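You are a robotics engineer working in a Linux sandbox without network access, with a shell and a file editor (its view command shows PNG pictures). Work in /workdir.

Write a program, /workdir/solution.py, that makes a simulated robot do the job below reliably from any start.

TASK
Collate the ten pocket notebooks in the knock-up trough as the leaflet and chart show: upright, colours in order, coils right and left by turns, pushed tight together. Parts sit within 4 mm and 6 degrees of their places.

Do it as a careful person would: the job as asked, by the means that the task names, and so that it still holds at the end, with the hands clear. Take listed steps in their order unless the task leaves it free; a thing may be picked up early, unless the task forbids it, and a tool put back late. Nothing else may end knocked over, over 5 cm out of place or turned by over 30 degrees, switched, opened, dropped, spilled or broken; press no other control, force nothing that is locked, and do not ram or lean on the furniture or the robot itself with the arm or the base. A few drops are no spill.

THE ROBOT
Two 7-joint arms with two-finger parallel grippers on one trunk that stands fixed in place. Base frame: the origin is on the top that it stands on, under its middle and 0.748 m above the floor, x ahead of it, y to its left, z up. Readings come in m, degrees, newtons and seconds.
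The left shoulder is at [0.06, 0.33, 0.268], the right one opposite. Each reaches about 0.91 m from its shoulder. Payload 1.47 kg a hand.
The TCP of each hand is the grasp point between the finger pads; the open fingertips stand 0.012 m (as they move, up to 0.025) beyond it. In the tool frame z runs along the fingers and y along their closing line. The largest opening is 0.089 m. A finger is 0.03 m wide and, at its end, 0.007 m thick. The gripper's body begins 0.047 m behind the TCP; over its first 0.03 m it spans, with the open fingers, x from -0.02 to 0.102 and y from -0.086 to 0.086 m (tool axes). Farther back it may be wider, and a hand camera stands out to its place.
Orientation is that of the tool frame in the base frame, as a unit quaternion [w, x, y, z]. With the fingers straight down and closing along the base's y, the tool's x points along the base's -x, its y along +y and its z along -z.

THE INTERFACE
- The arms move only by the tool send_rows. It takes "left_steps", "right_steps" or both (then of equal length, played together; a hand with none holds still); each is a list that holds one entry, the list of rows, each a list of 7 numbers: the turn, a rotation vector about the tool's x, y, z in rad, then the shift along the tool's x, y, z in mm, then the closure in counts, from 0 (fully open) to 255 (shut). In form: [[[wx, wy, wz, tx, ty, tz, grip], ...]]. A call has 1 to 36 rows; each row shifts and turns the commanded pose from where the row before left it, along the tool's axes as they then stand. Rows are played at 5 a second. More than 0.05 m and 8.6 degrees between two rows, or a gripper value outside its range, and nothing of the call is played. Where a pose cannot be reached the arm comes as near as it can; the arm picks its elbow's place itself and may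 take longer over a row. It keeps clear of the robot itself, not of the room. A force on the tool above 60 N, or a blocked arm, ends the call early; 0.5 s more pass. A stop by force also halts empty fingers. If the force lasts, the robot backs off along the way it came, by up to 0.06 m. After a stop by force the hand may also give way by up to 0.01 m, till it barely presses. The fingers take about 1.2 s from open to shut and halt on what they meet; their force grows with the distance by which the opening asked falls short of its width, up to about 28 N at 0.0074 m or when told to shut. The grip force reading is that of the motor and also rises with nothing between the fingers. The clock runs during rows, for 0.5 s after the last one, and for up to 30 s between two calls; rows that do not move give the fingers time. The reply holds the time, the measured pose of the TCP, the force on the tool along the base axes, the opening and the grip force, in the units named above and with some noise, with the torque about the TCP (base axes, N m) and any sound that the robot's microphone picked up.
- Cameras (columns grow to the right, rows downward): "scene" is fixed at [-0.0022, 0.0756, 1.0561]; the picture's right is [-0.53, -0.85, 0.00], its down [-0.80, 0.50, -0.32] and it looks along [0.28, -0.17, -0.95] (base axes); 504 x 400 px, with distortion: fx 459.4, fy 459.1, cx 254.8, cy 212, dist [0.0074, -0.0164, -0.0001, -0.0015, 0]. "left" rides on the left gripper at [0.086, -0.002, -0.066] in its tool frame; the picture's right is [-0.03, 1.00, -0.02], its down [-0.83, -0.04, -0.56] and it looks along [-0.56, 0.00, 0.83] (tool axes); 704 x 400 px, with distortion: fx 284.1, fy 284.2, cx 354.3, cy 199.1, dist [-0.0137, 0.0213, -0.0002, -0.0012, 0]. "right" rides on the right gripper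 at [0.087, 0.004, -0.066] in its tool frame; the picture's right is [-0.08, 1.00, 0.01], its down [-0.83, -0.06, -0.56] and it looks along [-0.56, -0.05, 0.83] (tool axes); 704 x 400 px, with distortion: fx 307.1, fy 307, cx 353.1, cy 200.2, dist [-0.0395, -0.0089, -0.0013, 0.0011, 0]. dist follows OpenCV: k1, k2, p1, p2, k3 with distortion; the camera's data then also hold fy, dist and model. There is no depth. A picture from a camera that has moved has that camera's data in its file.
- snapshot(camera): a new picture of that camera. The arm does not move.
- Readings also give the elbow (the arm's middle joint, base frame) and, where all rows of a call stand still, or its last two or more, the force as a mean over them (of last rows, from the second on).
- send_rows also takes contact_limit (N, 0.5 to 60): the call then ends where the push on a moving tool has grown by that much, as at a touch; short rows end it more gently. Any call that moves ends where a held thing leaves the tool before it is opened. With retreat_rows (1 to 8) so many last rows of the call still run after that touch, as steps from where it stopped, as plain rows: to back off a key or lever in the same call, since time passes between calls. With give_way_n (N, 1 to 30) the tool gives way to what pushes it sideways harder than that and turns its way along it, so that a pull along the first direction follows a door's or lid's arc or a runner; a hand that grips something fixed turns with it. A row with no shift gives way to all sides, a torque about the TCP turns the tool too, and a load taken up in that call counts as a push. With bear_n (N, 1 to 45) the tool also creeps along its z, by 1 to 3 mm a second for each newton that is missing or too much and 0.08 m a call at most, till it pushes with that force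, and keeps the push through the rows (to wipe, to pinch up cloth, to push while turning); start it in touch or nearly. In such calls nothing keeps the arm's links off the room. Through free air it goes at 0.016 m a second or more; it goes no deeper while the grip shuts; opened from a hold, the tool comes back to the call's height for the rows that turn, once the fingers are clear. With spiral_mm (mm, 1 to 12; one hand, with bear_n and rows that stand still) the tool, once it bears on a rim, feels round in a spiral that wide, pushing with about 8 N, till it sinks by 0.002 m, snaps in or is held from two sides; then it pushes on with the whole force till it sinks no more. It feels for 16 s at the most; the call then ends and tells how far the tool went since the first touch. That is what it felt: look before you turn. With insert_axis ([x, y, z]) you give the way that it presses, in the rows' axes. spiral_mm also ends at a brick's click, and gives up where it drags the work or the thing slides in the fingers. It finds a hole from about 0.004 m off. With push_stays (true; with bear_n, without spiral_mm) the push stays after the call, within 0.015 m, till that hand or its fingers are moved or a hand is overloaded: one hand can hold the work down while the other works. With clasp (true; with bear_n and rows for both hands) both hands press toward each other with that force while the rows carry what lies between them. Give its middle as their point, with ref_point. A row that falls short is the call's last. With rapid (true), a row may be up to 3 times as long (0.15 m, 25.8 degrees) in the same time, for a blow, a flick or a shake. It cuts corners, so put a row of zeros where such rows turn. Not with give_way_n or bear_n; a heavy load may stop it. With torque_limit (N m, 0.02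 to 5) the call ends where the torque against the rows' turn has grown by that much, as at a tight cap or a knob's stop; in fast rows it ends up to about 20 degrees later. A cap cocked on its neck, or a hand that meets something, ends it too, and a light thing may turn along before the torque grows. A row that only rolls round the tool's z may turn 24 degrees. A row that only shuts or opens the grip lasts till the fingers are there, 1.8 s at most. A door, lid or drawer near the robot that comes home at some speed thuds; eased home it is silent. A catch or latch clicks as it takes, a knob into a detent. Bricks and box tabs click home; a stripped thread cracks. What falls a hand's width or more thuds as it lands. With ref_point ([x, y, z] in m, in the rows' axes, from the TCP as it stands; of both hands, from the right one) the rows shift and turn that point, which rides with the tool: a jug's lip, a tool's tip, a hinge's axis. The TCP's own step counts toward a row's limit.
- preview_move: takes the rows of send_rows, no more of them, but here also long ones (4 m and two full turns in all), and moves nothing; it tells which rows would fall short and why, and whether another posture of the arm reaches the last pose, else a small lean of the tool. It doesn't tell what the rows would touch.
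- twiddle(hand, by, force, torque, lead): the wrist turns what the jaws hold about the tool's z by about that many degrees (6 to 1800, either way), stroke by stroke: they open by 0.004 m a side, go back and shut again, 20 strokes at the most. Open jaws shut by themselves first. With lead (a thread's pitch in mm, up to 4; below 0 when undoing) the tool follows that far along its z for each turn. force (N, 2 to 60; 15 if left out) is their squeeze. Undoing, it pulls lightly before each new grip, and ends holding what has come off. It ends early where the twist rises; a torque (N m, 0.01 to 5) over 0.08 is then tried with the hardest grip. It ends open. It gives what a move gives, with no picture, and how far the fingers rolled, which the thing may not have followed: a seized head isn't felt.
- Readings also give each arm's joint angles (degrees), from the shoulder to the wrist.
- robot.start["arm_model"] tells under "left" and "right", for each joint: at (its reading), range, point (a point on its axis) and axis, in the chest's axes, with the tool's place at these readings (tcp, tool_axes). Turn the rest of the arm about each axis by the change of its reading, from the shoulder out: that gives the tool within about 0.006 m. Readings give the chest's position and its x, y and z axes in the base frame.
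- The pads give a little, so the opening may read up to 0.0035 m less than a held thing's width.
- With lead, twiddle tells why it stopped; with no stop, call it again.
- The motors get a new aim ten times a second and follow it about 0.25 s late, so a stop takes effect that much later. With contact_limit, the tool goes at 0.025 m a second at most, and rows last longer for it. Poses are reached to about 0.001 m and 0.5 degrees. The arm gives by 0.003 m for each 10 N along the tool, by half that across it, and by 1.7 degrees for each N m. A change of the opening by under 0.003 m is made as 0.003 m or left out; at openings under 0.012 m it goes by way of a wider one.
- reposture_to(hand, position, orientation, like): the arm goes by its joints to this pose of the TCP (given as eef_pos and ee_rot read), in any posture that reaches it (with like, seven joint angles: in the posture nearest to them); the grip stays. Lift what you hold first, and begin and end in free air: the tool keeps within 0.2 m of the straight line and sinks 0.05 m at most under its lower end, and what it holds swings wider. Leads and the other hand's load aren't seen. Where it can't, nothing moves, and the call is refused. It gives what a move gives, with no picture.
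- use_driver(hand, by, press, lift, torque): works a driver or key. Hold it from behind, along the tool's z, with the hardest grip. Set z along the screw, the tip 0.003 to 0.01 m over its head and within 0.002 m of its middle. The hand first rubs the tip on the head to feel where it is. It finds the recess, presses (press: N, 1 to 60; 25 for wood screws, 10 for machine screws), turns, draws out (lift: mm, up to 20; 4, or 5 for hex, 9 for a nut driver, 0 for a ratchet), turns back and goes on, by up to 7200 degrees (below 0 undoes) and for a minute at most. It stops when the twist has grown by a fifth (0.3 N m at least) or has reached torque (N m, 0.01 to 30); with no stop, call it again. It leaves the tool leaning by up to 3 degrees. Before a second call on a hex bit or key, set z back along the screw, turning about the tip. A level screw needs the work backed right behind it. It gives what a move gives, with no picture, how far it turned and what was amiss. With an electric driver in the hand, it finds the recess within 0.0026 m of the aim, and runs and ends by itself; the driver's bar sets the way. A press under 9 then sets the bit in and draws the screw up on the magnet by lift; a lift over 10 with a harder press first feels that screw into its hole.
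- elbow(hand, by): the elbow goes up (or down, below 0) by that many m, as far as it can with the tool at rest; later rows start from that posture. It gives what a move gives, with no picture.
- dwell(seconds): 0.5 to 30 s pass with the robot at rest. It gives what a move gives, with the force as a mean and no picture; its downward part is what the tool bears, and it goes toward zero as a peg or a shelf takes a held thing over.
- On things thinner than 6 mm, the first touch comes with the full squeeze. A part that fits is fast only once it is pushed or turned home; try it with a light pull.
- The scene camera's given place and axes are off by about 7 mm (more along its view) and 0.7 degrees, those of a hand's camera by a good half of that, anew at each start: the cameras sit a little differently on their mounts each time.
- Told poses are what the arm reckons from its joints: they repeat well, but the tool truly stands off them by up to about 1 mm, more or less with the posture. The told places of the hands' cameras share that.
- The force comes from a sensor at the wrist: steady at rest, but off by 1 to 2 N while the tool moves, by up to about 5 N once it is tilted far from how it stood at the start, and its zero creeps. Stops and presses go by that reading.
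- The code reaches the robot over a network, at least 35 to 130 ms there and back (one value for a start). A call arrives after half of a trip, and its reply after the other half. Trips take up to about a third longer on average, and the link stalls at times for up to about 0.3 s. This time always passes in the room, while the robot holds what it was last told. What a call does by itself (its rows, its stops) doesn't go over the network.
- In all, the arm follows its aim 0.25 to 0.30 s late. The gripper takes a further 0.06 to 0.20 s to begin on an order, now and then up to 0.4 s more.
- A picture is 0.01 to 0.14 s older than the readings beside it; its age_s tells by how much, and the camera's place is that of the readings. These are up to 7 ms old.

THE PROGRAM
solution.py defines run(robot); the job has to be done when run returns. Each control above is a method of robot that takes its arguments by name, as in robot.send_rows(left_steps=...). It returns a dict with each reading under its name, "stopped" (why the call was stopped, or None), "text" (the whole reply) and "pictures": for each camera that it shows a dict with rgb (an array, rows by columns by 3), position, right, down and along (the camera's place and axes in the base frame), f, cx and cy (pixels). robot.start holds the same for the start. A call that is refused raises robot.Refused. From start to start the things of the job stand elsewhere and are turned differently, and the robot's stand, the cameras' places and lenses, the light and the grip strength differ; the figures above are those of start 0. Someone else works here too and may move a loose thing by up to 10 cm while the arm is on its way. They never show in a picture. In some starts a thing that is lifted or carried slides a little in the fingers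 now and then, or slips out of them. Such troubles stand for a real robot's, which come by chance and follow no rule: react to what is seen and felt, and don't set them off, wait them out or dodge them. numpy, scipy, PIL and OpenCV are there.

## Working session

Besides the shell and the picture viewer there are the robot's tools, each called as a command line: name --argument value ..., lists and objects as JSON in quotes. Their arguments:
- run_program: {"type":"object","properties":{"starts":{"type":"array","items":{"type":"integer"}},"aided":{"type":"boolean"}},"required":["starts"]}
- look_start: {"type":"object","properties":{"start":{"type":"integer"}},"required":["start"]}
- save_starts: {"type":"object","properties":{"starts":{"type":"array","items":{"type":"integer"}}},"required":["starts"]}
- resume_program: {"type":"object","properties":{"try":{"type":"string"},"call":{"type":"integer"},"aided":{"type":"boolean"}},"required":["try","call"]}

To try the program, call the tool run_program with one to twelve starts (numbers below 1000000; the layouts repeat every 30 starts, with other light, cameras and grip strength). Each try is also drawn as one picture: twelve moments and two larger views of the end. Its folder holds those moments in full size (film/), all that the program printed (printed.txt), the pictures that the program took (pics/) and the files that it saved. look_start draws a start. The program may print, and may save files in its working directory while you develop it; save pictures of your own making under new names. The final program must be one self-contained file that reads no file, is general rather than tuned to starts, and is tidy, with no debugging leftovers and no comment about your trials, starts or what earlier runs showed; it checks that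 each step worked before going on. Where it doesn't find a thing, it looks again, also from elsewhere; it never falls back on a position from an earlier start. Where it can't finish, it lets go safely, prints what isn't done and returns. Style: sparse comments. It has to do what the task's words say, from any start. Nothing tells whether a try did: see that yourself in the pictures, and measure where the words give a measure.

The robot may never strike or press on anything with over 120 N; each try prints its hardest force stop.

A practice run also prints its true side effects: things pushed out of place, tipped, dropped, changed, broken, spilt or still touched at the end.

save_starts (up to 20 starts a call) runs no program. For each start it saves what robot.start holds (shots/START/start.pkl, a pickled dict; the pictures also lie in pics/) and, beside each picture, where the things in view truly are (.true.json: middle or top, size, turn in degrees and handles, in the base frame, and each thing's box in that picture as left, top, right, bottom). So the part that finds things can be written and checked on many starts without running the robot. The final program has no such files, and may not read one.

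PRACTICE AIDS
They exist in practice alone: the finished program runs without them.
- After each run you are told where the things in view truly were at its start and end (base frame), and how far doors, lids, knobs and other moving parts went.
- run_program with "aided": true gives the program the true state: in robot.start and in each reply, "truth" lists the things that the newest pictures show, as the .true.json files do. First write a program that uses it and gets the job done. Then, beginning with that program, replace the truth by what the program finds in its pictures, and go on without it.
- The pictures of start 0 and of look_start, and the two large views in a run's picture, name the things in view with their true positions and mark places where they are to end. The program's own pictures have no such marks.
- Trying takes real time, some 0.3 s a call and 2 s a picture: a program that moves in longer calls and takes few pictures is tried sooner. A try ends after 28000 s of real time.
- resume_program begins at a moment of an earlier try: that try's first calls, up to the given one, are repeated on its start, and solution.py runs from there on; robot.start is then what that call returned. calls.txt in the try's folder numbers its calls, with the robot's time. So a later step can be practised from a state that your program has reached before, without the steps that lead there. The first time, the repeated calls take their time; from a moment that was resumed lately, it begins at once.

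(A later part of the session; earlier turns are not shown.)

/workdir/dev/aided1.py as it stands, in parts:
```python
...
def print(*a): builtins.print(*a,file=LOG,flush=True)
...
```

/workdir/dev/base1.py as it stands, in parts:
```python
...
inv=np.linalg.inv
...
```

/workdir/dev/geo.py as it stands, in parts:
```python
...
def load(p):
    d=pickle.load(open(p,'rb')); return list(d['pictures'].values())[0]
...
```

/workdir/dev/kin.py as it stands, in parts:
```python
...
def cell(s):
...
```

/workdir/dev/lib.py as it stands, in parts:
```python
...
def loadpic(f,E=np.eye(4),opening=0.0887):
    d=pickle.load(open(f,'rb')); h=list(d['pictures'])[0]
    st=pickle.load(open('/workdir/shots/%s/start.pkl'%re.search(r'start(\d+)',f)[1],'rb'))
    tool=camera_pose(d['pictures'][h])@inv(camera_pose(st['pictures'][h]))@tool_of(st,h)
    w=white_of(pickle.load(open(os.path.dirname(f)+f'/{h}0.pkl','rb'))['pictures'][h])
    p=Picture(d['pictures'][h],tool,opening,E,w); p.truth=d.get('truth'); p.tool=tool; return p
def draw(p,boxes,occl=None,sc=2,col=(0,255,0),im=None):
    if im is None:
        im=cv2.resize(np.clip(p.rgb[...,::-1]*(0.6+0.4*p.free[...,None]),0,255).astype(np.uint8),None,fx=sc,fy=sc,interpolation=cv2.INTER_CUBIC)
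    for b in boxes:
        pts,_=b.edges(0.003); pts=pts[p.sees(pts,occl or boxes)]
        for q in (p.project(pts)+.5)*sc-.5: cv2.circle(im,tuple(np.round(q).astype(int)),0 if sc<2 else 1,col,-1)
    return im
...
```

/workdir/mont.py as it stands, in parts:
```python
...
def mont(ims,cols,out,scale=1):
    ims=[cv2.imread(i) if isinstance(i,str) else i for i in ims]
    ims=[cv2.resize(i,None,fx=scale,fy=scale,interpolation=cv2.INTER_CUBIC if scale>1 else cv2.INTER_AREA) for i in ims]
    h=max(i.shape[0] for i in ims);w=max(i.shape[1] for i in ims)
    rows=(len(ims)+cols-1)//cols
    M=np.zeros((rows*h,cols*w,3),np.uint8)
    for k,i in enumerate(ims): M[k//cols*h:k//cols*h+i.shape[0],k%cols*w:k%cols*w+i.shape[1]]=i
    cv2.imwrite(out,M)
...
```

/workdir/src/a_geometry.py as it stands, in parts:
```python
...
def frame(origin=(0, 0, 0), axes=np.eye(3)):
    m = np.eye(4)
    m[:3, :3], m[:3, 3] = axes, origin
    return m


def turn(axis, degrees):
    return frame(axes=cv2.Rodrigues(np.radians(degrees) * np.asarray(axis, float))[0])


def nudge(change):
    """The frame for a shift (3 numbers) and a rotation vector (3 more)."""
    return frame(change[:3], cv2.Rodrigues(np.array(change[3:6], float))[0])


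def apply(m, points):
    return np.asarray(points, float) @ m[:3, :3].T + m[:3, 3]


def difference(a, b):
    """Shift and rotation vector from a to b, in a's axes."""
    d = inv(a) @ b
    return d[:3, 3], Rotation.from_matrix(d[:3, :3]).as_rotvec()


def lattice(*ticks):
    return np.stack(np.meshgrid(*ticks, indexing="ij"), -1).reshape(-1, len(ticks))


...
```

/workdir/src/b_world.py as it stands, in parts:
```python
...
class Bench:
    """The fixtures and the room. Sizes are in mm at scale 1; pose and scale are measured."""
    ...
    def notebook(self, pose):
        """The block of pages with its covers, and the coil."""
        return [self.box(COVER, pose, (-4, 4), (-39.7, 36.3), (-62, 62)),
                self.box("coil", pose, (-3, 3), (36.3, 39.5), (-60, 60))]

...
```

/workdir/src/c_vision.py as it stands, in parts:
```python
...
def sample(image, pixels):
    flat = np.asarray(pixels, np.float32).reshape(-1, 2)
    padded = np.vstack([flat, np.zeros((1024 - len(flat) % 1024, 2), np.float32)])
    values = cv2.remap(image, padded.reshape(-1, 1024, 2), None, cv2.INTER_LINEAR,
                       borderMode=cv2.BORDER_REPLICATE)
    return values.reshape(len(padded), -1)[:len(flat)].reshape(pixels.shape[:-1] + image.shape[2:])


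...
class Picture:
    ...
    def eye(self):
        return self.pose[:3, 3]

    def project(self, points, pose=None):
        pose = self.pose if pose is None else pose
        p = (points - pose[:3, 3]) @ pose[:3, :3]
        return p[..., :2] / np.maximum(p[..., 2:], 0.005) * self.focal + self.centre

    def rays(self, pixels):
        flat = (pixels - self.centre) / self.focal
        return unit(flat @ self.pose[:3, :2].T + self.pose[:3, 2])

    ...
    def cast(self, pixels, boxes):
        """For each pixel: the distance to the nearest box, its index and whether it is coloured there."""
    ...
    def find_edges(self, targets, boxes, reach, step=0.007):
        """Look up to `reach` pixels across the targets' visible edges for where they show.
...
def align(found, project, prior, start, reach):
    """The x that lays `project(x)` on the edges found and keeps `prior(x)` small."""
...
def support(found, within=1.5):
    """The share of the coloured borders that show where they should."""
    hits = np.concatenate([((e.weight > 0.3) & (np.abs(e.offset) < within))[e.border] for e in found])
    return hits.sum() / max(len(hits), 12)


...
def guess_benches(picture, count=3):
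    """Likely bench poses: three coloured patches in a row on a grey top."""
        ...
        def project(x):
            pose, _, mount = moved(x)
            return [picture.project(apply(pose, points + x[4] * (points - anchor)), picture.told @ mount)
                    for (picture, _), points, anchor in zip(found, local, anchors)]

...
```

```bash
cd /workdir; cat src/c_vision.py; cat dev/lib.py dev/t1.py; cat mont.py
```

```text
# ---------------------------------------------------------------- pictures

Edges = collections.namedtuple("Edges", "points across pixels offset weight border")


def hue_and_saturation(rgb):
    rgb = np.asarray(rgb, np.float32)
    hsv = cv2.cvtColor(rgb.reshape(-1, 1, 3), cv2.COLOR_RGB2HSV).reshape(rgb.shape)
    return hsv[..., 0], hsv[..., 1] * hsv[..., 2] / (hsv[..., 2] + 8)


def hue_gap(a, b):
    return np.abs((a - b + 180) % 360 - 180)


def sample(image, pixels):
    flat = np.asarray(pixels, np.float32).reshape(-1, 2)
    padded = np.vstack([flat, np.zeros((1024 - len(flat) % 1024, 2), np.float32)])
    values = cv2.remap(image, padded.reshape(-1, 1024, 2), None, cv2.INTER_LINEAR,
                       borderMode=cv2.BORDER_REPLICATE)
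    return values.reshape(len(padded), -1)[:len(flat)].reshape(pixels.shape[:-1] + image.shape[2:])


def camera_pose(data):
    axes = np.array([data["right"], data["down"], data["along"]]).T
    return frame(data["position"], Rotation.from_matrix(axes).as_matrix())


def white_of(data):
    """The colour cast: the usual colour of the palest pixels."""
    rgb = cv2.blur(np.asarray(data["rgb"], np.float32), (5, 5))[::4, ::4].reshape(-1, 3)
    rgb = rgb[rgb.min(1) >= np.percentile(rgb.min(1), 60)]
    return np.median(rgb / rgb.mean(1, keepdims=True), 0)


class Picture:
    """A hand camera's picture, freed of distortion; `free` is where no finger is in it."""

    def __init__(self, data, tool, opening, mount_error, white):
        self.told = camera_pose(data)
        self.pose = self.told @ mount_error
        self.focal = np.array([data["f"], data.get("fy", data["f"])])
        self.centre = np.array([data["cx"], data["cy"]])
        rgb = np.asarray(data["rgb"], np.float32)
        self.size = np.array(rgb.shape[1::-1])
        k = np.array([[self.focal[0], 0, self.centre[0]], [0, self.focal[1], self.centre[1]], [0, 0, 1]])
        maps = cv2.initUndistortRectifyMap(k, np.array(data.get("dist", [0] * 5), float), None, k,
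                                           rgb.shape[1::-1], cv2.CV_32FC1)
        rgb = np.clip(cv2.remap(rgb, *maps, cv2.INTER_CUBIC, borderMode=cv2.BORDER_REPLICATE), 0, 255)
        self.rgb = rgb / np.float32(white)
        self.hue, self.saturation = hue_and_saturation(cv2.GaussianBlur(self.rgb, (0, 0), 0.7))
        self.tone = cv2.GaussianBlur(np.log(self.rgb + 0.3 * self.rgb.mean()), (0, 0), 0.6)
        free = cv2.remap(np.ones(rgb.shape[:2], np.uint8), *maps, cv2.INTER_NEAREST)
        for box in finger_boxes(tool, opening):
            cv2.fillConvexPoly(free, cv2.convexHull(self.project(box.skin(1)).astype(np.int32)), 0)
        self.free = cv2.erode(free, np.ones((9, 9), np.uint8), borderValue=0).astype(np.float32)

    @property
    def eye(self):
        return self.pose[:3, 3]

    def project(self, points, pose=None):
        pose = self.pose if pose is None else pose
        p = (points - pose[:3, 3]) @ pose[:3, :3]
        return p[..., :2] / np.maximum(p[..., 2:], 0.005) * self.focal + self.centre

    def rays(self, pixels):
        flat = (pixels - self.centre) / self.focal
        return unit(flat @ self.pose[:3, :2].T + self.pose[:3, 2])

    def sees(self, points, boxes, grow=-0.0004):
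        seen = sample(self.free, self.project(points)) > 0.5
        for box in boxes:
            seen[seen] = box.hit(self.eye, points[seen] - self.eye, grow) > 1
        return seen

    def cast(self, pixels, boxes):
        """For each pixel: the distance to the nearest box, its index and whether it is coloured there."""
        rays = self.rays(pixels)
        depths = np.array([box.hit(self.eye, rays) for box in boxes])
        depth, index = np.minimum(depths.min(0), 9), depths.argmin(0)
        coloured = np.zeros(len(pixels))
        for i, box in enumerate(boxes):
            mine = (index == i) & (depth < 9)
            if box.kind == WOOD:
                coloured[mine] = 1
            elif box.kind == COVER:
                spots = box.local(self.eye + rays[mine] * depth[mine, None])
                coloured[mine] = np.abs(spots[:, 0]) > box.half[0] - 1e-6
        return depth, index, coloured

    def find_edges(self, targets, boxes, reach, step=0.007):
        """Look up to `reach` pixels across the targets' visible edges for where they show.

        A wide search takes only borders of coloured against grey, the right way round.
        """
        points, directions = map(np.vstack, zip(*[box.edges(step) for box in targets]))
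        chosen = np.flatnonzero(self.sees(points, boxes))
        at = self.project(points[chosen])
        along = unit(self.project(points[chosen] + 0.001 * directions[chosen]) - at)
        across = along[:, ::-1] * [1, -1]
        contrast = self.cast(at + 0.7 * across, boxes)[2] - self.cast(at - 0.7 * across, boxes)[2]
        offsets = np.arange(-reach - 1.5, reach + 1.6, 0.5)
        line = at[:, None] + offsets[:, None] * across[:, None]

        def slopes(image):
            profile = np.mean([sample(image, line + d * along[:, None]) for d in (-2, 0, 2)], 0)
            return profile[:, 4:] - profile[:, :-4]

        slope = np.maximum(1.5 * contrast[:, None] * slopes(np.minimum(self.saturation, 0.6)), 0)
        if reach <= 3:
            slope = norm(slopes(self.tone), axis=2) * np.where(contrast[:, None], np.minimum(slope / 0.05, 1), 0.6)
        before, middle, after, offsets = slope[:, :-2], slope[:, 1:-1], slope[:, 2:], offsets[3:-3]
        peaks = middle * (middle >= before) * (middle > after)
        best = np.arange(len(at)), np.argmax(peaks * np.exp(-(offsets / reach) ** 2), 1)
        bend = np.minimum(before[best] - 2 * middle[best] + after[best], -1e-6)
        offset = offsets[best[1]] + 0.25 * (before[best] - after[best]) / bend * (peaks[best] > 0)
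        weight = np.clip((peaks[best] - 0.04) / 0.12, 0, 1)
        return Edges(points[chosen], across, at + offset[:, None] * across, offset, weight, contrast != 0)


def align(found, project, prior, start, reach):
    """The x that lays `project(x)` on the edges found and keeps `prior(x)` small."""
    pixels, across, weight = [np.concatenate([getattr(e, name) for e in found])
                              for name in ("pixels", "across", "weight")]

    def errors(x):
        return np.concatenate([np.sum((np.vstack(project(x)) - pixels) * across, 1) * 3 / reach, prior(x)])

    x = np.array(start, float)
    for _ in range(5):
        e = errors(x)
        trust = np.ones(len(e))
        trust[:len(weight)] = np.sqrt(weight / (1 + e[:len(weight)] ** 2))
        slopes = np.array([(errors(x + d) - e) / 1e-6 for d in np.eye(len(x)) * 1e-6])
        x -= np.linalg.lstsq((slopes * trust).T, e * trust, rcond=None)[0]
    return x


def support(found, within=1.5):
    """The share of the coloured borders that show where they should."""
    hits = np.concatenate([((e.weight > 0.3) & (np.abs(e.offset) < within))[e.border] for e in found])
    return hits.sum() / max(len(hits), 12)


# ---------------------------------------------------------------- finding the bench

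def guess_benches(picture, count=3):
    """Likely bench poses: three coloured patches in a row on a grey top."""
    ys = (-RACK_Y, 0, RACK_Y)
    inside = np.vstack([lattice(np.linspace(-1, 1, 7) * (0.085 if y else 0.06), (y - 0.03, y, y + 0.03), [0.04])
                        for y in ys])
    outside = np.vstack([lattice((-0.135, 0.135), np.linspace(-0.26, 0.26, 14), [0]),
                         lattice(np.linspace(-0.1, 0.1, 7), (-0.33, -0.1, 0.1, 0.33), [0])])
    colour = cv2.GaussianBlur(np.clip(picture.saturation * 4 - 0.8, 0, 1), (0, 0), 3)
    colour = np.where(picture.free > 0, colour, 0.4).astype(np.float32)
    origins = lattice(np.arange(0.1, 0.6, 0.008), np.arange(-0.35, 0.3, 0.008), [0.005])
    guesses = []
    for yaw in np.arange(-60, 61, 2.5):
        on, off = [sample(colour, picture.project(origins[:, None] + apply(turn(Z, yaw), p))).mean(1)
                   for p in (inside, outside)]
        best = np.argmax(on - off)
        guesses.append((on[best] - off[best], frame(origins[best]) @ turn(Z, yaw)))
    return [Bench(pose, 1.0) for _, pose in sorted(guesses, key=lambda g: -g[0])[:count]]


def fit_bench(pictures, bench, mount_error, reaches, coil_sides=(1,) * 10):
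    """Fit the bench's pose and scale and the error of the camera's mount to the edges."""
    for reach in reaches:
        books = [bench.notebook(slot @ turn(Z, 90 - 90 * side)) for slot, side in zip(bench.slots, coil_sides)]
        boxes = bench.fixtures + sum(books, []) + bench.room
        found = []
        for picture in pictures:
            picture.pose = picture.told @ mount_error
            found += [(picture, picture.find_edges(bench.fixtures, boxes, reach)),
                      (picture, picture.find_edges([book[0] for book in books], boxes, reach, 0.018))]
        local = [apply(inv(bench.pose), edges.points) for _, edges in found]
        anchors = [np.round(points[:, 1:2] / RACK_Y) * RACK_Y * Y for points in local]
        shift, spin = difference(np.eye(4), mount_error)

        def moved(x):
            return bench.pose @ nudge([*x[:3], 0, 0, x[3]]), bench.scale * (1 + x[4]), nudge(x[5:])

        def project(x):
            pose, _, mount = moved(x)
            return [picture.project(apply(pose, points + x[4] * (points - anchor)), picture.told @ mount)
                    for (picture, _), points, anchor in zip(found, local, anchors)]

        def prior(x):
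            pose, scale, _ = moved(x)
            return [*x[5:] / 0.002, (pose[2, 3] - 0.005) / 0.005, (scale - 1) / 0.05]

        start = [0, 0, 0, 0, 0, *shift, *spin]
        pose, scale, mount_error = moved(align([edges for _, edges in found], project, prior, start, reach))
        bench = Bench(pose, scale)
    return bench, mount_error, support([edges for _, edges in found[::2]])


import sys,pickle,glob,re,os
os.environ['OMP_NUM_THREADS']=os.environ['OPENBLAS_NUM_THREADS']='1'
sys.path.insert(0,'/workdir'); from mont import mont
for f in sorted(glob.glob('/workdir/src/*.py')): exec(compile(open(f).read(),f,'exec'))
np.set_printoptions(suppress=True,precision=1,linewidth=200)
def tool_of(d,h):
    q=d[h+'_ee_rot']; return frame(d[h+'_eef_pos'],Rotation.from_quat([*q[1:],q[0]]).as_matrix())
def loadpic(f,E=np.eye(4),opening=0.0887):
    d=pickle.load(open(f,'rb')); h=list(d['pictures'])[0]
    st=pickle.load(open('/workdir/shots/%s/start.pkl'%re.search(r'start(\d+)',f)[1],'rb'))
    tool=camera_pose(d['pictures'][h])@inv(camera_pose(st['pictures'][h]))@tool_of(st,h)
    w=white_of(pickle.load(open(os.path.dirname(f)+f'/{h}0.pkl','rb'))['pictures'][h])
    p=Picture(d['pictures'][h],tool,opening,E,w); p.truth=d.get('truth'); p.tool=tool; return p
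def draw(p,boxes,occl=None,sc=2,col=(0,255,0),im=None):
    if im is None:
        im=cv2.resize(np.clip(p.rgb[...,::-1]*(0.6+0.4*p.free[...,None]),0,255).astype(np.uint8),None,fx=sc,fy=sc,interpolation=cv2.INTER_CUBIC)
    for b in boxes:
        pts,_=b.edges(0.003); pts=pts[p.sees(pts,occl or boxes)]
        for q in (p.project(pts)+.5)*sc-.5: cv2.circle(im,tuple(np.round(q).astype(int)),0 if sc<2 else 1,col,-1)
    return im
RUNS=['007_start%d'%i for i in (0,1,2,3,4,5,6,7,8,9,10,14)]+['006_start12','006_start25','005_start13','005_start11']
from lib import *
import time
out={}
for run in RUNS:
    C,s=pickle.load(open(f'runs/{run}/cell.pkl','rb'))
    pics=[loadpic(f'runs/{run}/right{i}.pkl') for i in range(6)]
    t0=time.time()
    g=guess_benches(pics[0])
    def err(b): d=difference(C,b.pose); return np.array([*d[0]*1000,d[1][2]*1000,(b.scale-s)*1000])
    b,E,q=max([fit_bench(pics[:1],b,np.eye(4),(12,10,8,6,4,4)) for b in g],key=lambda r:r[2])
    b2,E,q2=fit_bench(pics,b,np.eye(4),(12,8,6,4,4,3,2,2))
    print(run,err(g[0])[[0,1,3]],err(b),round(q,2),'|',err(b2),round(q2,2),np.concatenate(difference(np.eye(4),E))*1000,round(time.time()-t0,1))
    out[run]=(b2.pose,b2.scale,E)
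pickle.dump(out,open('dev/fits.pkl','wb'))
import cv2,numpy as np,sys
def mont(ims,cols,out,scale=1):
    ims=[cv2.imread(i) if isinstance(i,str) else i for i in ims]
    ims=[cv2.resize(i,None,fx=scale,fy=scale,interpolation=cv2.INTER_CUBIC if scale>1 else cv2.INTER_AREA) for i in ims]
    h=max(i.shape[0] for i in ims);w=max(i.shape[1] for i in ims)
    rows=(len(ims)+cols-1)//cols
    M=np.zeros((rows*h,cols*w,3),np.uint8)
    for k,i in enumerate(ims): M[k//cols*h:k//cols*h+i.shape[0],k%cols*w:k%cols*w+i.shape[1]]=i
    cv2.imwrite(out,M)
if __name__=='__main__':
    mont(sys.argv[4:],int(sys.argv[2]),sys.argv[1],float(sys.argv[3]))
```

```bash
cd /workdir; cat dev/base1.py dev/aided1.py
```

```text
import numpy as np, cv2, pickle
from scipy.spatial.transform import Rotation as Rot
X,Y,Z=np.eye(3)
DOWN=np.diag([1.,-1,-1])
SIDE={'left':1,'right':-1}
def unit(v):
    v=np.asarray(v,float); return v/np.linalg.norm(v)
def quat_R(q): return Rot.from_quat([q[1],q[2],q[3],q[0]]).as_matrix()
def R_quat(R):
    q=Rot.from_matrix(R).as_quat(); return [float(q[3]),float(q[0]),float(q[1]),float(q[2])]
def rot(axis,deg): return Rot.from_rotvec(unit(axis)*np.radians(deg)).as_matrix()
def T(p=(0,0,0),R=np.eye(3)):
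    M=np.eye(4); M[:3,:3]=R; M[:3,3]=p; return M
inv=np.linalg.inv
def wrap(a): return (a+180)%360-180
def split(R):
    ax=np.cross(-Z,R[:,2]); n=np.linalg.norm(ax)
    sw=ax/max(n,1e-9)*np.arctan2(n,-R[2,2])
    x=Rot.from_rotvec(-sw).apply(R[:,0])
    return sw,np.degrees(np.arctan2(x[1],x[0]))
def join(sw,az): return Rot.from_rotvec(sw).as_matrix()@rot(Z,az)@DOWN
class Bot:
    def __init__(s,robot):
        s.r=robot; s.last=robot.start; s.grip={'left':0,'right':0}; s.n=0
        s.mount={}
        for h in s.grip:
            c=robot.start['pictures'][h]
            s.mount[h]=inv(s.pose(h))@T(c['position'],Rot.from_matrix(np.array([c['right'],c['down'],c['along']]).T).as_matrix())
    def pose(s,h): return T(s.last[h+'_eef_pos'],quat_R(s.last[h+'_ee_rot']))
    def outward(s,h,M):
        w=M[:3,3]-0.2*M[:3,2]-[0.06,0.33*SIDE[h],0]; return np.degrees(np.arctan2(w[1],w[0]))
    def rows(s,h,way,step=0.04,ang=8):
        A=s.pose(h); out=[]
        sw,az=split(A[:3,:3]); ref=s.outward(h,A)+SIDE[h]*s.last[h+'_joint angles'][6]; az=ref+wrap(az-ref)
        for B in way:
            sw2,az2=split(B[:3,:3]); ref=s.outward(h,B)
            if abs(wrap(az2-az))<20: ref=az
            az2=ref+wrap(az2-ref)
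            p,q=A[:3,3].copy(),B[:3,3]
            n=max(1,int(np.ceil(max(np.linalg.norm(q-p)/step,np.hypot(az2-az,np.degrees(np.linalg.norm(sw2-sw)))/ang))))
            for f in np.arange(1,n+1)/n:
                N=T(p+f*(q-p),join(sw+f*(sw2-sw),az+f*(az2-az))); D=inv(A)@N
                out.append([*map(float,Rot.from_matrix(D[:3,:3]).as_rotvec()),*map(float,D[:3,3]*1000),s.grip[h]]); A=N
            sw,az=sw2,az2
        return out
    def go(s,h,*way,step=0.04,ang=7.2,tag='',**k):
        rows=s.rows(h,way,step,ang)
        for i in range(0,len(rows),36):
            s.last=s.r.send_rows(**{h+'_steps':[rows[i:i+36]]},**k)
            if s.last['stopped']: print('STOP',s.last['stopped']); break
        A=s.pose(h); E=inv(way[-1])@A
        extra=[l for l in s.last['text'].split('\n') if not l.startswith(('left_','right_','chest','time','head','left joints','right joints'))]
        print(tag,h,'err',(E[:3,3]*1000).round(1),np.degrees(Rot.from_matrix(E[:3,:3]).as_rotvec()).round(2),s.last[h+'_joint angles'],'F',s.last[h+'_ft_force'],'open',s.last[h+'_opening'],s.last[h+'_grasp_force'],'t',s.last['time'],extra)
    def jaws(s,h,g,n=1):
        s.grip[h]=g
        s.last=s.r.send_rows(**{h+'_steps':[[[0,0,0,0,0,0,g]]*n]})
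        print(h,'grip',g,s.last[h+'_opening'],s.last[h+'_grasp_force'],'F',s.last[h+'_ft_force'],s.last[h+'_wrist_torque'],'t',s.last['time'])
    def jump(s,h,M,like=None):
        k={'like':[float(x) for x in like]} if like else {}
        try:
            s.last=s.r.reposture_to(hand=h,position=[float(x) for x in M[:3,3]],orientation=R_quat(M[:3,:3]),**k)
            print(h,'jump',s.last['stopped'],s.last[h+'_joint angles'],s.last['time'])
        except s.r.Refused as e: print('refused',e)
    def snap(s,cam,name):
        r=s.r.snapshot(camera=cam); pic=r['pictures'][cam]
        pickle.dump({k:v for k,v in r.items()},open(f'{name}.pkl','wb'))
        return r
    def view(s,h,eye,at,down):
        z=unit(np.array(at)-eye); x=unit(np.cross(down,z))
        return T(eye,np.array([x,np.cross(z,x),z]).T)@inv(s.mount[h])
def cell_truth(robot):
    nb={tuple(t['centre']):t for t in robot.start['truth'] if t['name']=='pocket notebook'}
    C=np.array(list(nb)); t=list(nb.values())[0]
    c=C.mean(0); a=np.radians(t['yaw']+90); v=np.array([-np.sin(a),np.cos(a),0])
    L=C[(C-c)@v>0].mean(0)-C[(C-c)@v<0].mean(0); v=unit([L[0],L[1],0]); u=np.cross(v,[0,0,1])
    s=np.sort((C-c)@u)@np.repeat([-2,-1,0,1,2],2)/20/.04
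    z=np.mean([t['foot_top_z'][0],c[2]-.062*s,t['foot_top_z'][1]-.124*s])
    return T([c[0],c[1],z],np.array([u,v,Z]).T),s
import builtins
LOG=open('log.txt','w')
def print(*a): builtins.print(*a,file=LOG,flush=True)
def fk(m,q):
    M=T([0,0,0.2682])
    for p,a,v,v0 in zip(m['point'],m['axis'],q,m['at']):
        Q=rot(a,v-v0); M=M@T(p-Q@p,Q)
    return M@T(m['tcp'],Rot.from_matrix(np.array(m['tool_axes']).T).as_matrix())
def run(robot):
    b=Bot(robot)
    C,s=cell_truth(robot)
    pickle.dump((C,s),open('cell.pkl','wb'))
    q=[35,0,0,25,0,115,0]
    b.jump('left',fk(robot.start['arm_model']['left'],q),q)
    h='right'; g=-1
    b.jump(h,T([0.22,-0.05,0.38],join(0*X,180)),[50,-25,0,112,0,92,-130]); b.snap(h,h+'0')
    b.go(h,C@b.view(h,[0.03,-0.08,0.40],[0.27,-0.225,0.23],Z)); b.snap(h,'chart')
    b.go(h,C@b.view(h,[-0.14,0,0.33],[0.05,0,0.05],X)); b.snap(h,h+'1')
    b.go(h,C@b.view(h,[0,0.26,0.32],[0,0.07,0.04],g*Y)); b.snap(h,h+'2')
    b.go(h,C@b.view(h,[0,0.0,0.33],[0,-0.08,0.05],g*Y)); b.snap(h,h+'3')
    b.go(h,C@b.view(h,[0.04,0,0.34],[0.0,0,0.05],-X)); b.snap(h,h+'4')
    b.go(h,C@b.view(h,[0,-0.08,0.32],[0,0.11,0.04],Y)); b.snap(h,h+'5')
    H=0.124*s; t=0.008*s
    TR=C@T([0.0285*s,0,0.0137*s],rot(Y,20))
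    n=0
    order=[(-1,3,1),(-1,2,0),(1,4,1),(-1,4,0),(-1,0,1),(-1,1,0),(1,3,1),(1,2,0),(1,1,1),(1,0,0)]
    for k,(side,i,flip) in enumerate(order):
        B=C@T([(i-2)*0.04*s,0.2*side,H/2])
        ok=False
        for lean in (0,-15,-25,-35,25):
            for az in (90,-90):
                G=T([0,0,H/2-0.012],rot(X,lean)@join(0*X,az))@T([0,0,-0.014])
                r=robot.preview_move(right_steps=[b.rows(h,[T([0,0,H+0.025])@B@G,B@G],0.08,20)])
                if r['text']=='every row is in reach': ok=True; break
                print(k,lean,az,r['text'])
            if ok: break
        if not ok: continue
        print('== book',k,lean,az)
        b.grip[h]=190
        b.go(h,T([0,0,H+0.025])@B@G,T([0,0,0.04])@B@G,tag='pre')
        b.go(h,B@G,contact_limit=8,tag='down')
        b.jaws(h,255); b.snap(h,f'g{k}')
        def dropped():
            if b.last['stopped'] and 'left the tool' in b.last['stopped'] or b.last['right_opening']<0.004:
                p=(inv(C)@b.pose(h))[:3,3]
                b.grip[h]=0; robot.dwell(seconds=1.5)
                b.go(h,C@T([p[0],p[1],0.3],(inv(C)@b.pose(h))[:3,:3]))
                b.go(h,C@b.view(h,[0.0,p[1]*.7,0.42],[0.0,p[1]*.7,0.05],X)); r=b.snap(h,f'd{k}_0')
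                print('DROP',k,'tcp',p.round(3),[(((inv(C)@[*tt['centre'],1])[:3]*1000).round().tolist(),tt['tilt'],tt['yaw'],tt['foot_top_z']) for tt in r['truth'] if tt['name']=='pocket notebook' and tt['tilt'] not in (0,1,19,20,21)])
                b.go(h,C@b.view(h,[-0.12,p[1],0.33],[0.05,p[1],0.05],X)); r=b.snap(h,f'd{k}_1')
                b.go(h,C@b.view(h,[0.08,p[1]+0.06,0.33],[0.03,p[1]-0.06,0.05],-Y)); r=b.snap(h,f'd{k}_2')
                return True
        b.go(h,T([0,0,0.045])@B@G,step=0.012,tag='lift')
        if dropped(): continue
        b.go(h,T([0,0,H+0.025])@B@G,tag='lift2')
        if dropped(): continue
        P=TR@T([-(n+1)*t-0.003,0,0],rot(Y,-8))@T([t/2,0,H/2])
        Fl=T(R=rot(Z,180*flip))
        up=P@T([0,0,0.075])@Fl@G
        b.go(h,T([0,0,0.05])@up,up,tag='carry')
        if dropped(): continue
        r=b.snap(h,f'c{k}')
        for tt in r['truth']:
            if tt['name']=='pocket notebook' and tt['centre'][2]>0.13: print('inhand',((inv(b.pose(h)@inv(G))@[*tt['centre'],1])[:3]*1000).round(1),tt)
        b.go(h,P@T([0,0,-0.004])@Fl@G,contact_limit=4,tag='insert')
        if dropped(): continue
        n+=1
        b.go(h,T(TR[:3,:3]@[0.004,0,0.001])@b.pose(h),step=0.002,tag='slide')
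        b.jaws(h,212)
        b.go(h,b.pose(h)@T([0,0,-0.04]),step=0.008,tag='out')
        r=b.snap(h,f'p{k}')
        print(sorted([(((inv(TR)@[*tt['centre'],1])[:3]*1000).round(1).tolist(),tt['tilt'],tt['yaw']) for tt in r['truth'] if abs((inv(TR)@[*tt['centre'],1])[1])<0.1]))
        b.go(h,T([0,0,0.08])@b.pose(h))
```

```bash
cd /workdir; cat > dev/v1.py <<'E'
from lib import *
ims=[]
for run in ['007_start14','006_start25','007_start2','006_start12','007_start5','007_start9']:
    C,s=pickle.load(open(f'runs/{run}/cell.pkl','rb'))
    p=loadpic(f'runs/{run}/right0.pkl')
    b=Bench(C,s)
    ims.append(draw(p,[],sc=1))
mont(ims,2,'v/a.png')
E
PYTHONPATH=dev python3 dev/v1.py
```

```text
Traceback (most recent call last):
  File "/workdir/dev/v1.py", line 1, in <module>
    from lib import *
  File "/workdir/dev/lib.py", line 3, in <module>
    sys.path.insert(0,'/workdir'); from mont import mont
                                   ^^^^^^^^^^^^^^^^^^^^^
  File "/workdir/mont.py", line 1, in <module>
    import cv2,numpy as np,sys
ModuleNotFoundError: No module named 'cv2'
```

View /workdir/v/a.png

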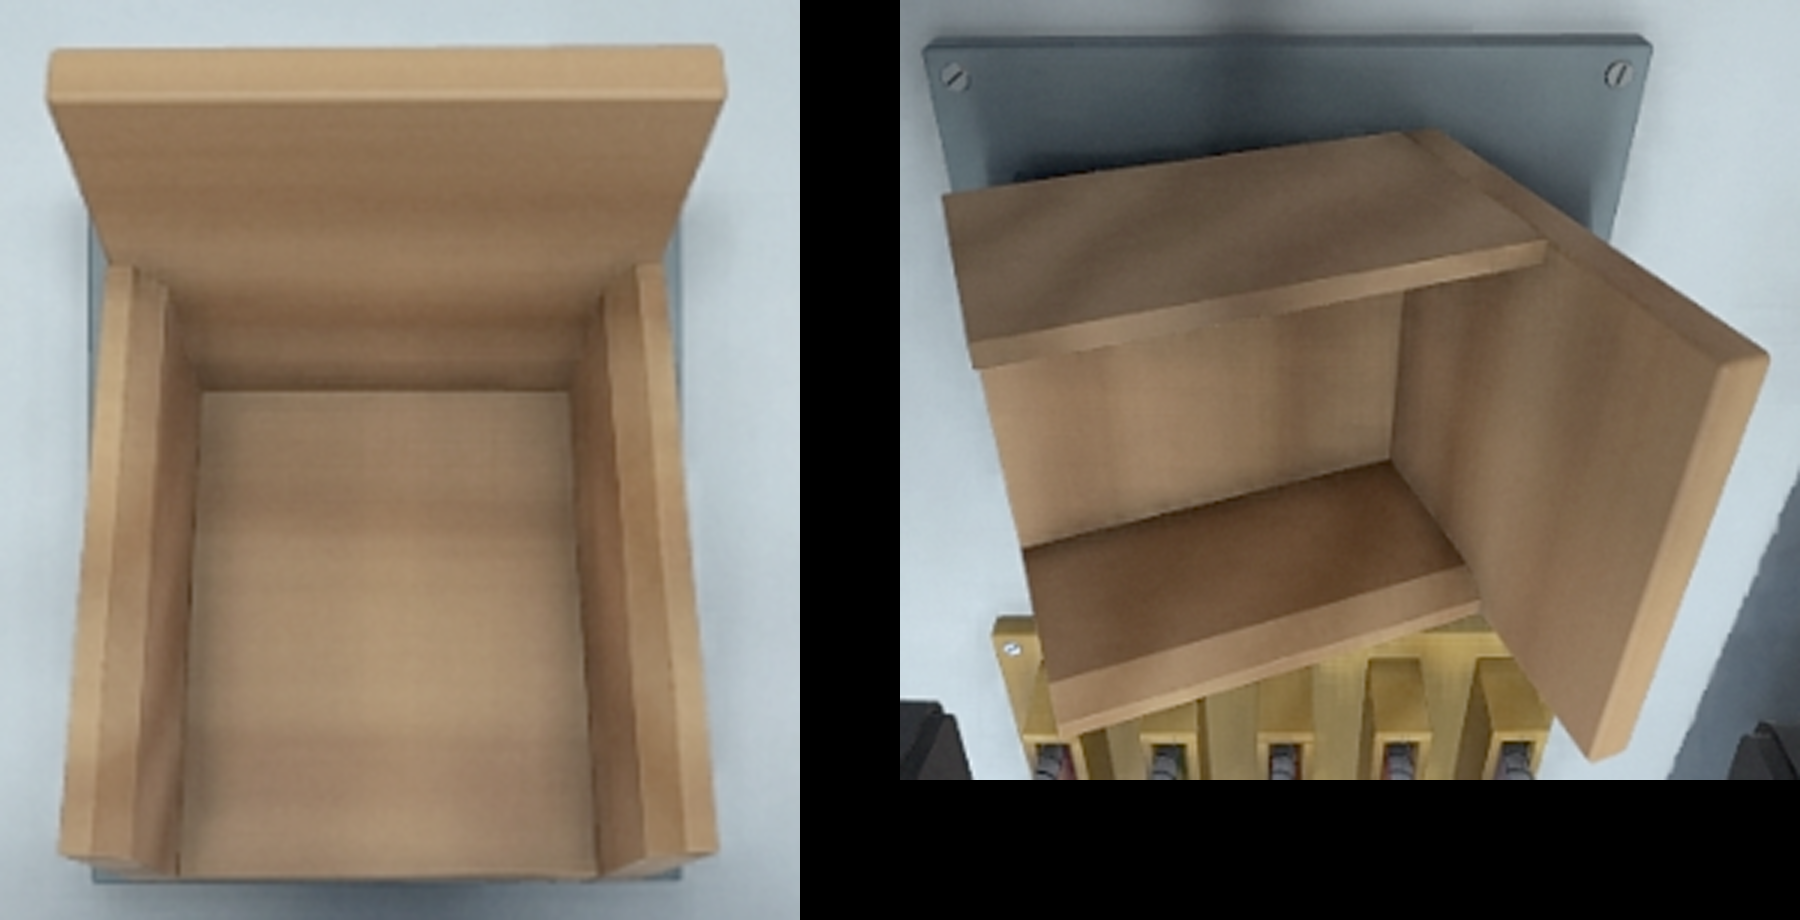

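```bash
cd /workdir; echo "PP=$PYTHONPATH"; which python python3; python3 dev/v1.py && ls -la v/a.png
```

```text
/bin/python
/bin/python3
-rw-r--r-- 1 agent agent 2552404 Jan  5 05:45 v/a.png
```

View /workdir/v/a.png

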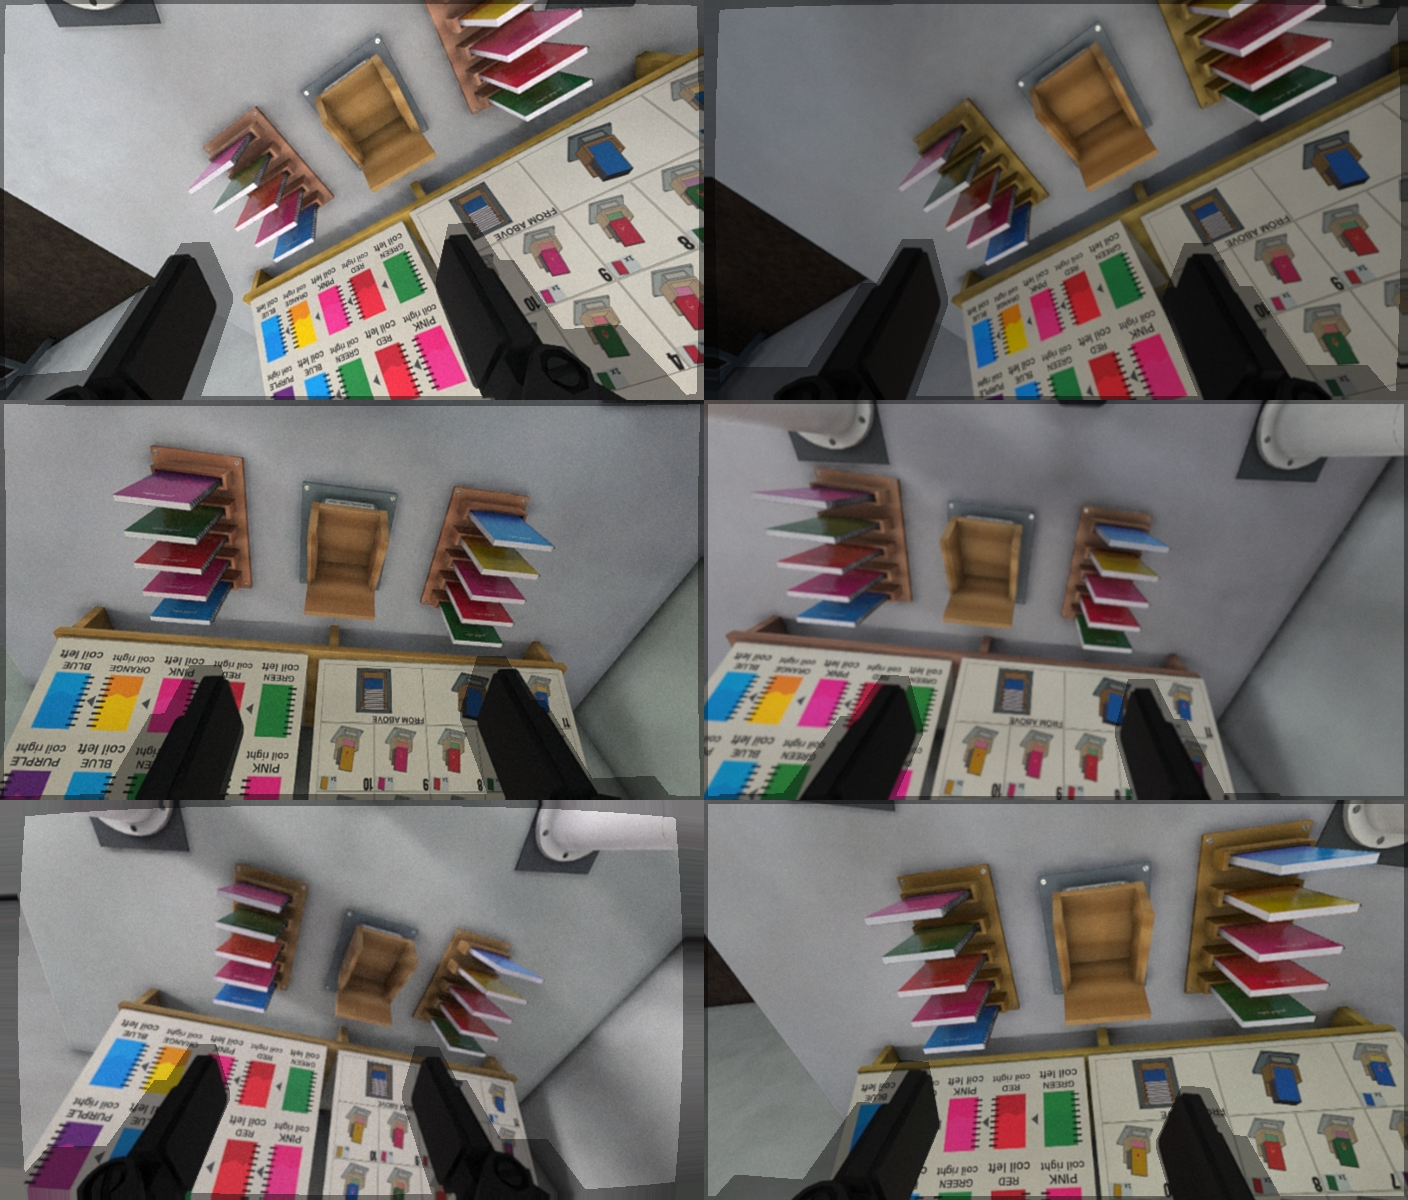

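```bash
cd /workdir; python3 - <<'E'
s=open('src/c_vision.py').read()
a=s.index('def guess_benches'); b=s.index('def fit_bench')
new='''def stocked(bench, coil_sides=(1,) * 10):
    return [bench.notebook(slot @ turn(Z, 90 - 90 * side)) for slot, side in zip(bench.slots, coil_sides)]


def resized(points, factor):
    """Points in the bench's frame, once racks and trough have grown about their own middles."""
    anchors = np.clip(np.round(points[:, 1:2] / RACK_Y), -1, 1) * RACK_Y * Y
    return anchors + factor * (points - anchors)


def guess_bench(picture):
    """Lay the model's coloured parts on the picture's, on ever finer grids."""
    colour = np.clip(picture.saturation * 8 - 2.4, -1, 1) * picture.free
    pixels = lattice(*[np.arange(4, n, 7.0) for n in picture.size])
    ahead = picture.rays(picture.centre)
    bench = Bench(frame(picture.eye - 0.75 * ahead * picture.eye[2] / ahead[2]), 1.0)
    bench = Bench(frame(bench.pose[:3, 3] * (1, 1, 0)), 1.0)
    for step, count, factors in ((0.02, 10, [1]), (0.008, 6, (0.95, 1, 1.05)), (0.003, 4, (0.97, 1, 1.03))):
        depth, _, coloured = picture.cast(pixels, bench.fixtures + sum(stocked(bench), []) + bench.room)
        points = apply(inv(bench.pose), picture.eye + depth[:, None] * picture.rays(pixels))
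        near = np.all(np.abs(points) < (0.145, 0.33, 0.15), axis=1)
        blurred = cv2.GaussianBlur(colour, (0, 0), 250 * step)
        ticks = np.arange(-count, count + 1) * step
        shifts = lattice(ticks, ticks, [0])
        guesses = []
        for yaw, factor in itertools.product(ticks * 250, factors):
            pose = bench.pose @ turn(Z, yaw)
            spots = picture.project(shifts[:, None] + apply(pose, resized(points[near], factor)))
            scores = sample(blurred, spots) @ (2 * coloured[near] - 1)
            guesses.append((scores.max(), frame(shifts[scores.argmax()]) @ pose, bench.scale * factor))
        bench = Bench(*max(guesses, key=lambda g: g[0])[1:])
    return bench


'''
s=s[:a]+new+s[b:]
s=s.replace("books = [bench.notebook(slot @ turn(Z, 90 - 90 * side)) for slot, side in zip(bench.slots, coil_sides)]\n        boxes","books = stocked(bench, coil_sides)\n        boxes")
s=s.replace("        anchors = [np.round(points[:, 1:2] / RACK_Y) * RACK_Y * Y for points in local]\n","")
s=s.replace("""apply(pose, points + x[4] * (points - anchor)), picture.told @ mount)
                    for (picture, _), points, anchor in zip(found, local, anchors)]""","""apply(pose, resized(points, 1 + x[4])), picture.told @ mount)
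                    for (picture, _), points in zip(found, local)]""")
open('src/c_vision.py','w').write(s)
t=open('dev/t1.py').read()
t=t.replace("g=guess_benches(pics[0])","g=[guess_bench(pics[0])]").replace("(12,10,8,6,4,4)","(8,6,4,4)")
open('dev/t1.py','w').write(t)
E
python3 dev/t1.py
```

```text
007_start0 [ 5.2 -2.4  0.3] [ 6.3 -1.2 -1.2  4.9 -2.1] 0.79 | [ 0.9  0.5  0.2  0.5 -2.2] 0.83 [ 2.4 -1.3 -4.7 -2.3 -0.4  5.2] 2.9
007_start1 [-3.9  6.4  0.1] [-5.1  3.2  1.   3.1 -2.8] 0.86 | [ 0.3 -0.4  1.   3.8 -3.4] 0.87 [-6.2  4.1  2.4 -4.1  4.3 -0.8] 2.6
007_start2 [  0.8   4.8 -16.8] [  0.4   2.9   2.6 -10.6  -3. ] 0.77 | [-0.1  0.5  1.5 -1.2 -1.7] 0.85 [-4.4 -2.1 -0.4 -6.2  4.9 -9.8] 2.8
007_start3 [0.5 0.  6.7] [ 0.7 -0.7 -0.4  4.7 -2.4] 0.74 | [ 0.1  0.2  0.9  1.2 -0.8] 0.85 [ 1.4  1.9 -2.7 -0.3 -2.   2.9] 2.8
007_start4 [-3.  -2.5 -2.3] [-3.5 -2.7  9.6  0.2  1.5] 0.65 | [ 0.5 -0.2  0.5 -0.5 -1.8] 0.83 [ 3.5  0.  10.4 -3.1  1.2  1.4] 2.8
007_start5 [1.8 3.8 1.2] [-0.4  1.6 -0.1  4.  -2.7] 0.84 | [-0.5 -0.7  2.5 -3.5 -4.9] 0.76 [ 0.3  0.6 -2.8  2.6 -8.1  5.2] 2.5
007_start6 [ 1.8 -3.4  3.2] [ 2.  -4.2  6.6  4.1 -7. ] 0.76 | [ 0.3  0.2  1.3  1.5 -4. ] 0.82 [ 4.5 -2.3  3.8 -2.8 -1.6  1.3] 2.9
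007_start7 [-1.3  0.5  9.5] [-3.6 -0.7 -3.9  7.6  0.3] 0.83 | [-1.5  0.2  1.6 -0.5 -6.1] 0.66 [ 3.8  2.7 -6.  -4.5 -6.6  5.3] 2.6
007_start8 [ 1.1 -8.3 -1.9] [-0.4 -6.5  7.5 -3.2 -6.3] 0.79 | [-0.2 -0.1  2.2 -2.  -2. ] 0.83 [ 6.1  0.5  5.   1.8  1.6 -0.6] 2.8
007_start9 [ 1.9 -1.6  4.8] [ 1.1 -2.1 -3.3  6.2 -4.4] 0.81 | [-0.2  0.2  1.1 -1.  -2.6] 0.64 [ 0.7 -1.7 -6.  -4.   0.9  8.8] 2.9
007_start10 [ 0.4  3.9 -8.2] [-3.8 -0.3  1.5 -1.9 -1.4] 0.87 | [ 0.1  1.2  0.9 -2.7 -2.8] 0.69 [ 0.1  1.4  2.5 -1.7 -1.5  0.1] 2.8
007_start14 [-0.3 -5.6  2.8] [-2.5 -4.5  2.  -1.7 -2.7] 0.83 | [-0.5 -0.7  0.1 -3.4 -2.7] 0.69 [ 4.5 -0.5  0.6  6.  -1.5  4.4] 2.7
006_start12 [ 2.8 -4.  10.4] [ 0.5 -0.5  0.1  3.7 -4.4] 0.81 | [ 1.6 -1.  -1.6 13.3 -6.1] 0.73 [-1.2 -0.5  0.5  0.4  4.3 -6. ] 2.8
006_start25 [  6.1  -0.2 -11.1] [ 3.6  0.9  4.4 -7.8 -3.3] 0.85 | [ 2.   0.1  0.1  1.9 -2.7] 0.83 [ 0.2 -1.8  1.9 -1.4 -1.5 -6.8] 2.7
005_start13 [  5.9   3.  -11.8] [ 0.4  1.8  3.5 -3.1 -7.5] 0.79 | [ 0.1  0.1  0.2 -1.1 -1.1] 0.68 [ 0.4 -5.   2.4 -1.9 -7.1 -5.1] 2.5
005_start11 [  3.3  -7.2 -18.6] [  3.   -6.6  -4.5 -17.9   1.6] 0.88 | [ 1.   0.2  0.5 -4.7 -1.6] 0.88 [ 5.1 -1.3 -6.9 -8.5  4.8 -9.2] 2.7
```

```bash
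cd /workdir; cat > dev/t2.py <<'E'
from lib import *
fits=pickle.load(open('dev/fits.pkl','rb'))
for run in sys.argv[1:]:
    C,s=pickle.load(open(f'runs/{run}/cell.pkl','rb'))
    b=Bench(C,s); books=stocked(b); boxes=b.fixtures+sum(books,[])+b.room
    print(run,s)
    for i in range(6):
        p=loadpic(f'runs/{run}/right{i}.pkl',fits[run][2])
        d=pickle.load(open(f'runs/{run}/right{i}.pkl','rb'))['pictures']['right']
        for reach in (6,4,3,2,2,2):
            found=[p.find_edges(b.fixtures,boxes,reach),p.find_edges([k[0] for k in books],boxes,reach,.018)]
            x=align(found,lambda x:[p.project(e.points,p.pose@nudge(x)) for e in found],lambda x:x/.02,np.zeros(6),reach)
            p.pose=p.pose@nudge(x)
        print('  ',i,np.concatenate(difference(p.told,p.pose))*1000,round(support(found[:1]),2),d.get('age_s'))
E
python3 dev/t2.py 006_start12 007_start7 007_start9 007_start5 007_start1 005_start13
```

```text
006_start12 0.9925451550381702
   0 [-0.8  5.1 -2.2 12.2  5.3  6.6] 0.93 0.106
   1 [ 2.   3.4 -0.7 14.4 -6.1  2.8] 0.88 0.103
   2 [  7.3   4.4  -5.7   7.5 -21.5  -7. ] 0.82 0.122
   3 [  2.   -3.1   0.2  -4.2 -10.8 -15.1] 0.87 0.104
   4 [  1.7 -10.5  -0.3 -40.2  -6.1   1.6] 0.72 0.112
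   5 [ -2.2  -4.2  -0.1 -16.6  14.4  26.4] 0.79 0.11
007_start7 0.9877597483755466
   0 [ 4.7  6.4 -5.5  1.1 -8.6  4.5] 0.88 0.025
   1 [ 2.7  4.8 -4.4 -0.2 -4.   4.2] 0.78 0.051
   2 [  8.8   0.9  -5.5  -5.1 -19.3  -3.2] 0.66 0.05
   3 [  4.2  -0.3  -2.8  -9.8 -11.3 -10.1] 0.82 0.044
   4 [  3.2 -10.8  -5.5 -49.8  -4.5   5.1] 0.73 0.043
   5 [ -0.7  -2.6  -5.1 -15.   11.5  31.3] 0.85 0.042
007_start9 1.0660796252376463
   0 [ 1.5  3.4 -5.9  6.4 -1.4  5.6] 0.82 0.074
   1 [ 0.7  2.  -5.9  6.8  0.   6.3] 0.79 0.1
   2 [  5.8  -1.   -5.9  -0.1 -14.4  -0.6] 0.68 0.093
   3 [-2.1 -3.4 -4.6 -9.3  3.3 -9.2] 0.77 0.09
   4 [  0.8 -12.   -4.9 -42.8   1.6   9.1] 0.58 0.084
   5 [  2.3  -5.   -5.6 -12.5   2.7  28.4] 0.67 0.087
007_start5 0.9846072766980818
   0 [-1.5  3.2 -1.8  8.8 -3.4  3.1] 0.93 0.035
   1 [-0.9  1.5 -0.6  8.1 -2.6  2.1] 0.86 0.02
   2 [  5.9  -1.8  -0.1   4.6 -25.6 -10.4] 0.74 0.032
   3 [ -0.5  -4.1   0.8  -4.7  -9.1 -12.7] 0.85 0.036
   4 [ -0.  -11.7  -0.1 -36.3  -8.4   1.4] 0.76 0.035
   5 [  1.2  -4.6   0.2 -10.   -6.7  15.3] 0.82 0.044
007_start1 0.9345250335936703
   0 [ -3.7  -3.2   2.1 -20.4  -0.4   0.9] 0.92 0.077
   1 [ -4.5  -0.2   1.9 -16.5  -0.4   2.3] 0.77 0.1
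   2 [-9.   5.2  2.1  0.9 12.6  8. ] 0.95 0.097
   3 [-9.4  5.6  3.2  3.3 12.5  5.4] 0.91 0.081
   4 [-4.3  8.3  1.9  9.1 -3.4  2.5] 0.9 0.089
   5 [-2.7  5.4  1.7 -1.2 -6.3 -2.8] 0.92 0.106
005_start13 1.0839170766716986
   0 [ 0.   2.1  1.9 13.8 -6.  -5.3] 0.93 0.023
   1 [ 0.6 -0.1  2.  12.6 -7.5 -6.3] 0.78 0.037
   2 [ -3.3  -7.4   2.9  -9.6  -1.  -19.3] 0.8 0.024
   3 [  2.6  -4.3   3.1   0.4 -19.3 -18.2] 0.82 0.028
   4 [  1.2 -15.8   3.4 -48.  -10.2  -6.5] 0.66 0.049
   5 [ -0.6 -13.8   1.7 -34.2  -3.8  -6.7] 0.7 0.043
```

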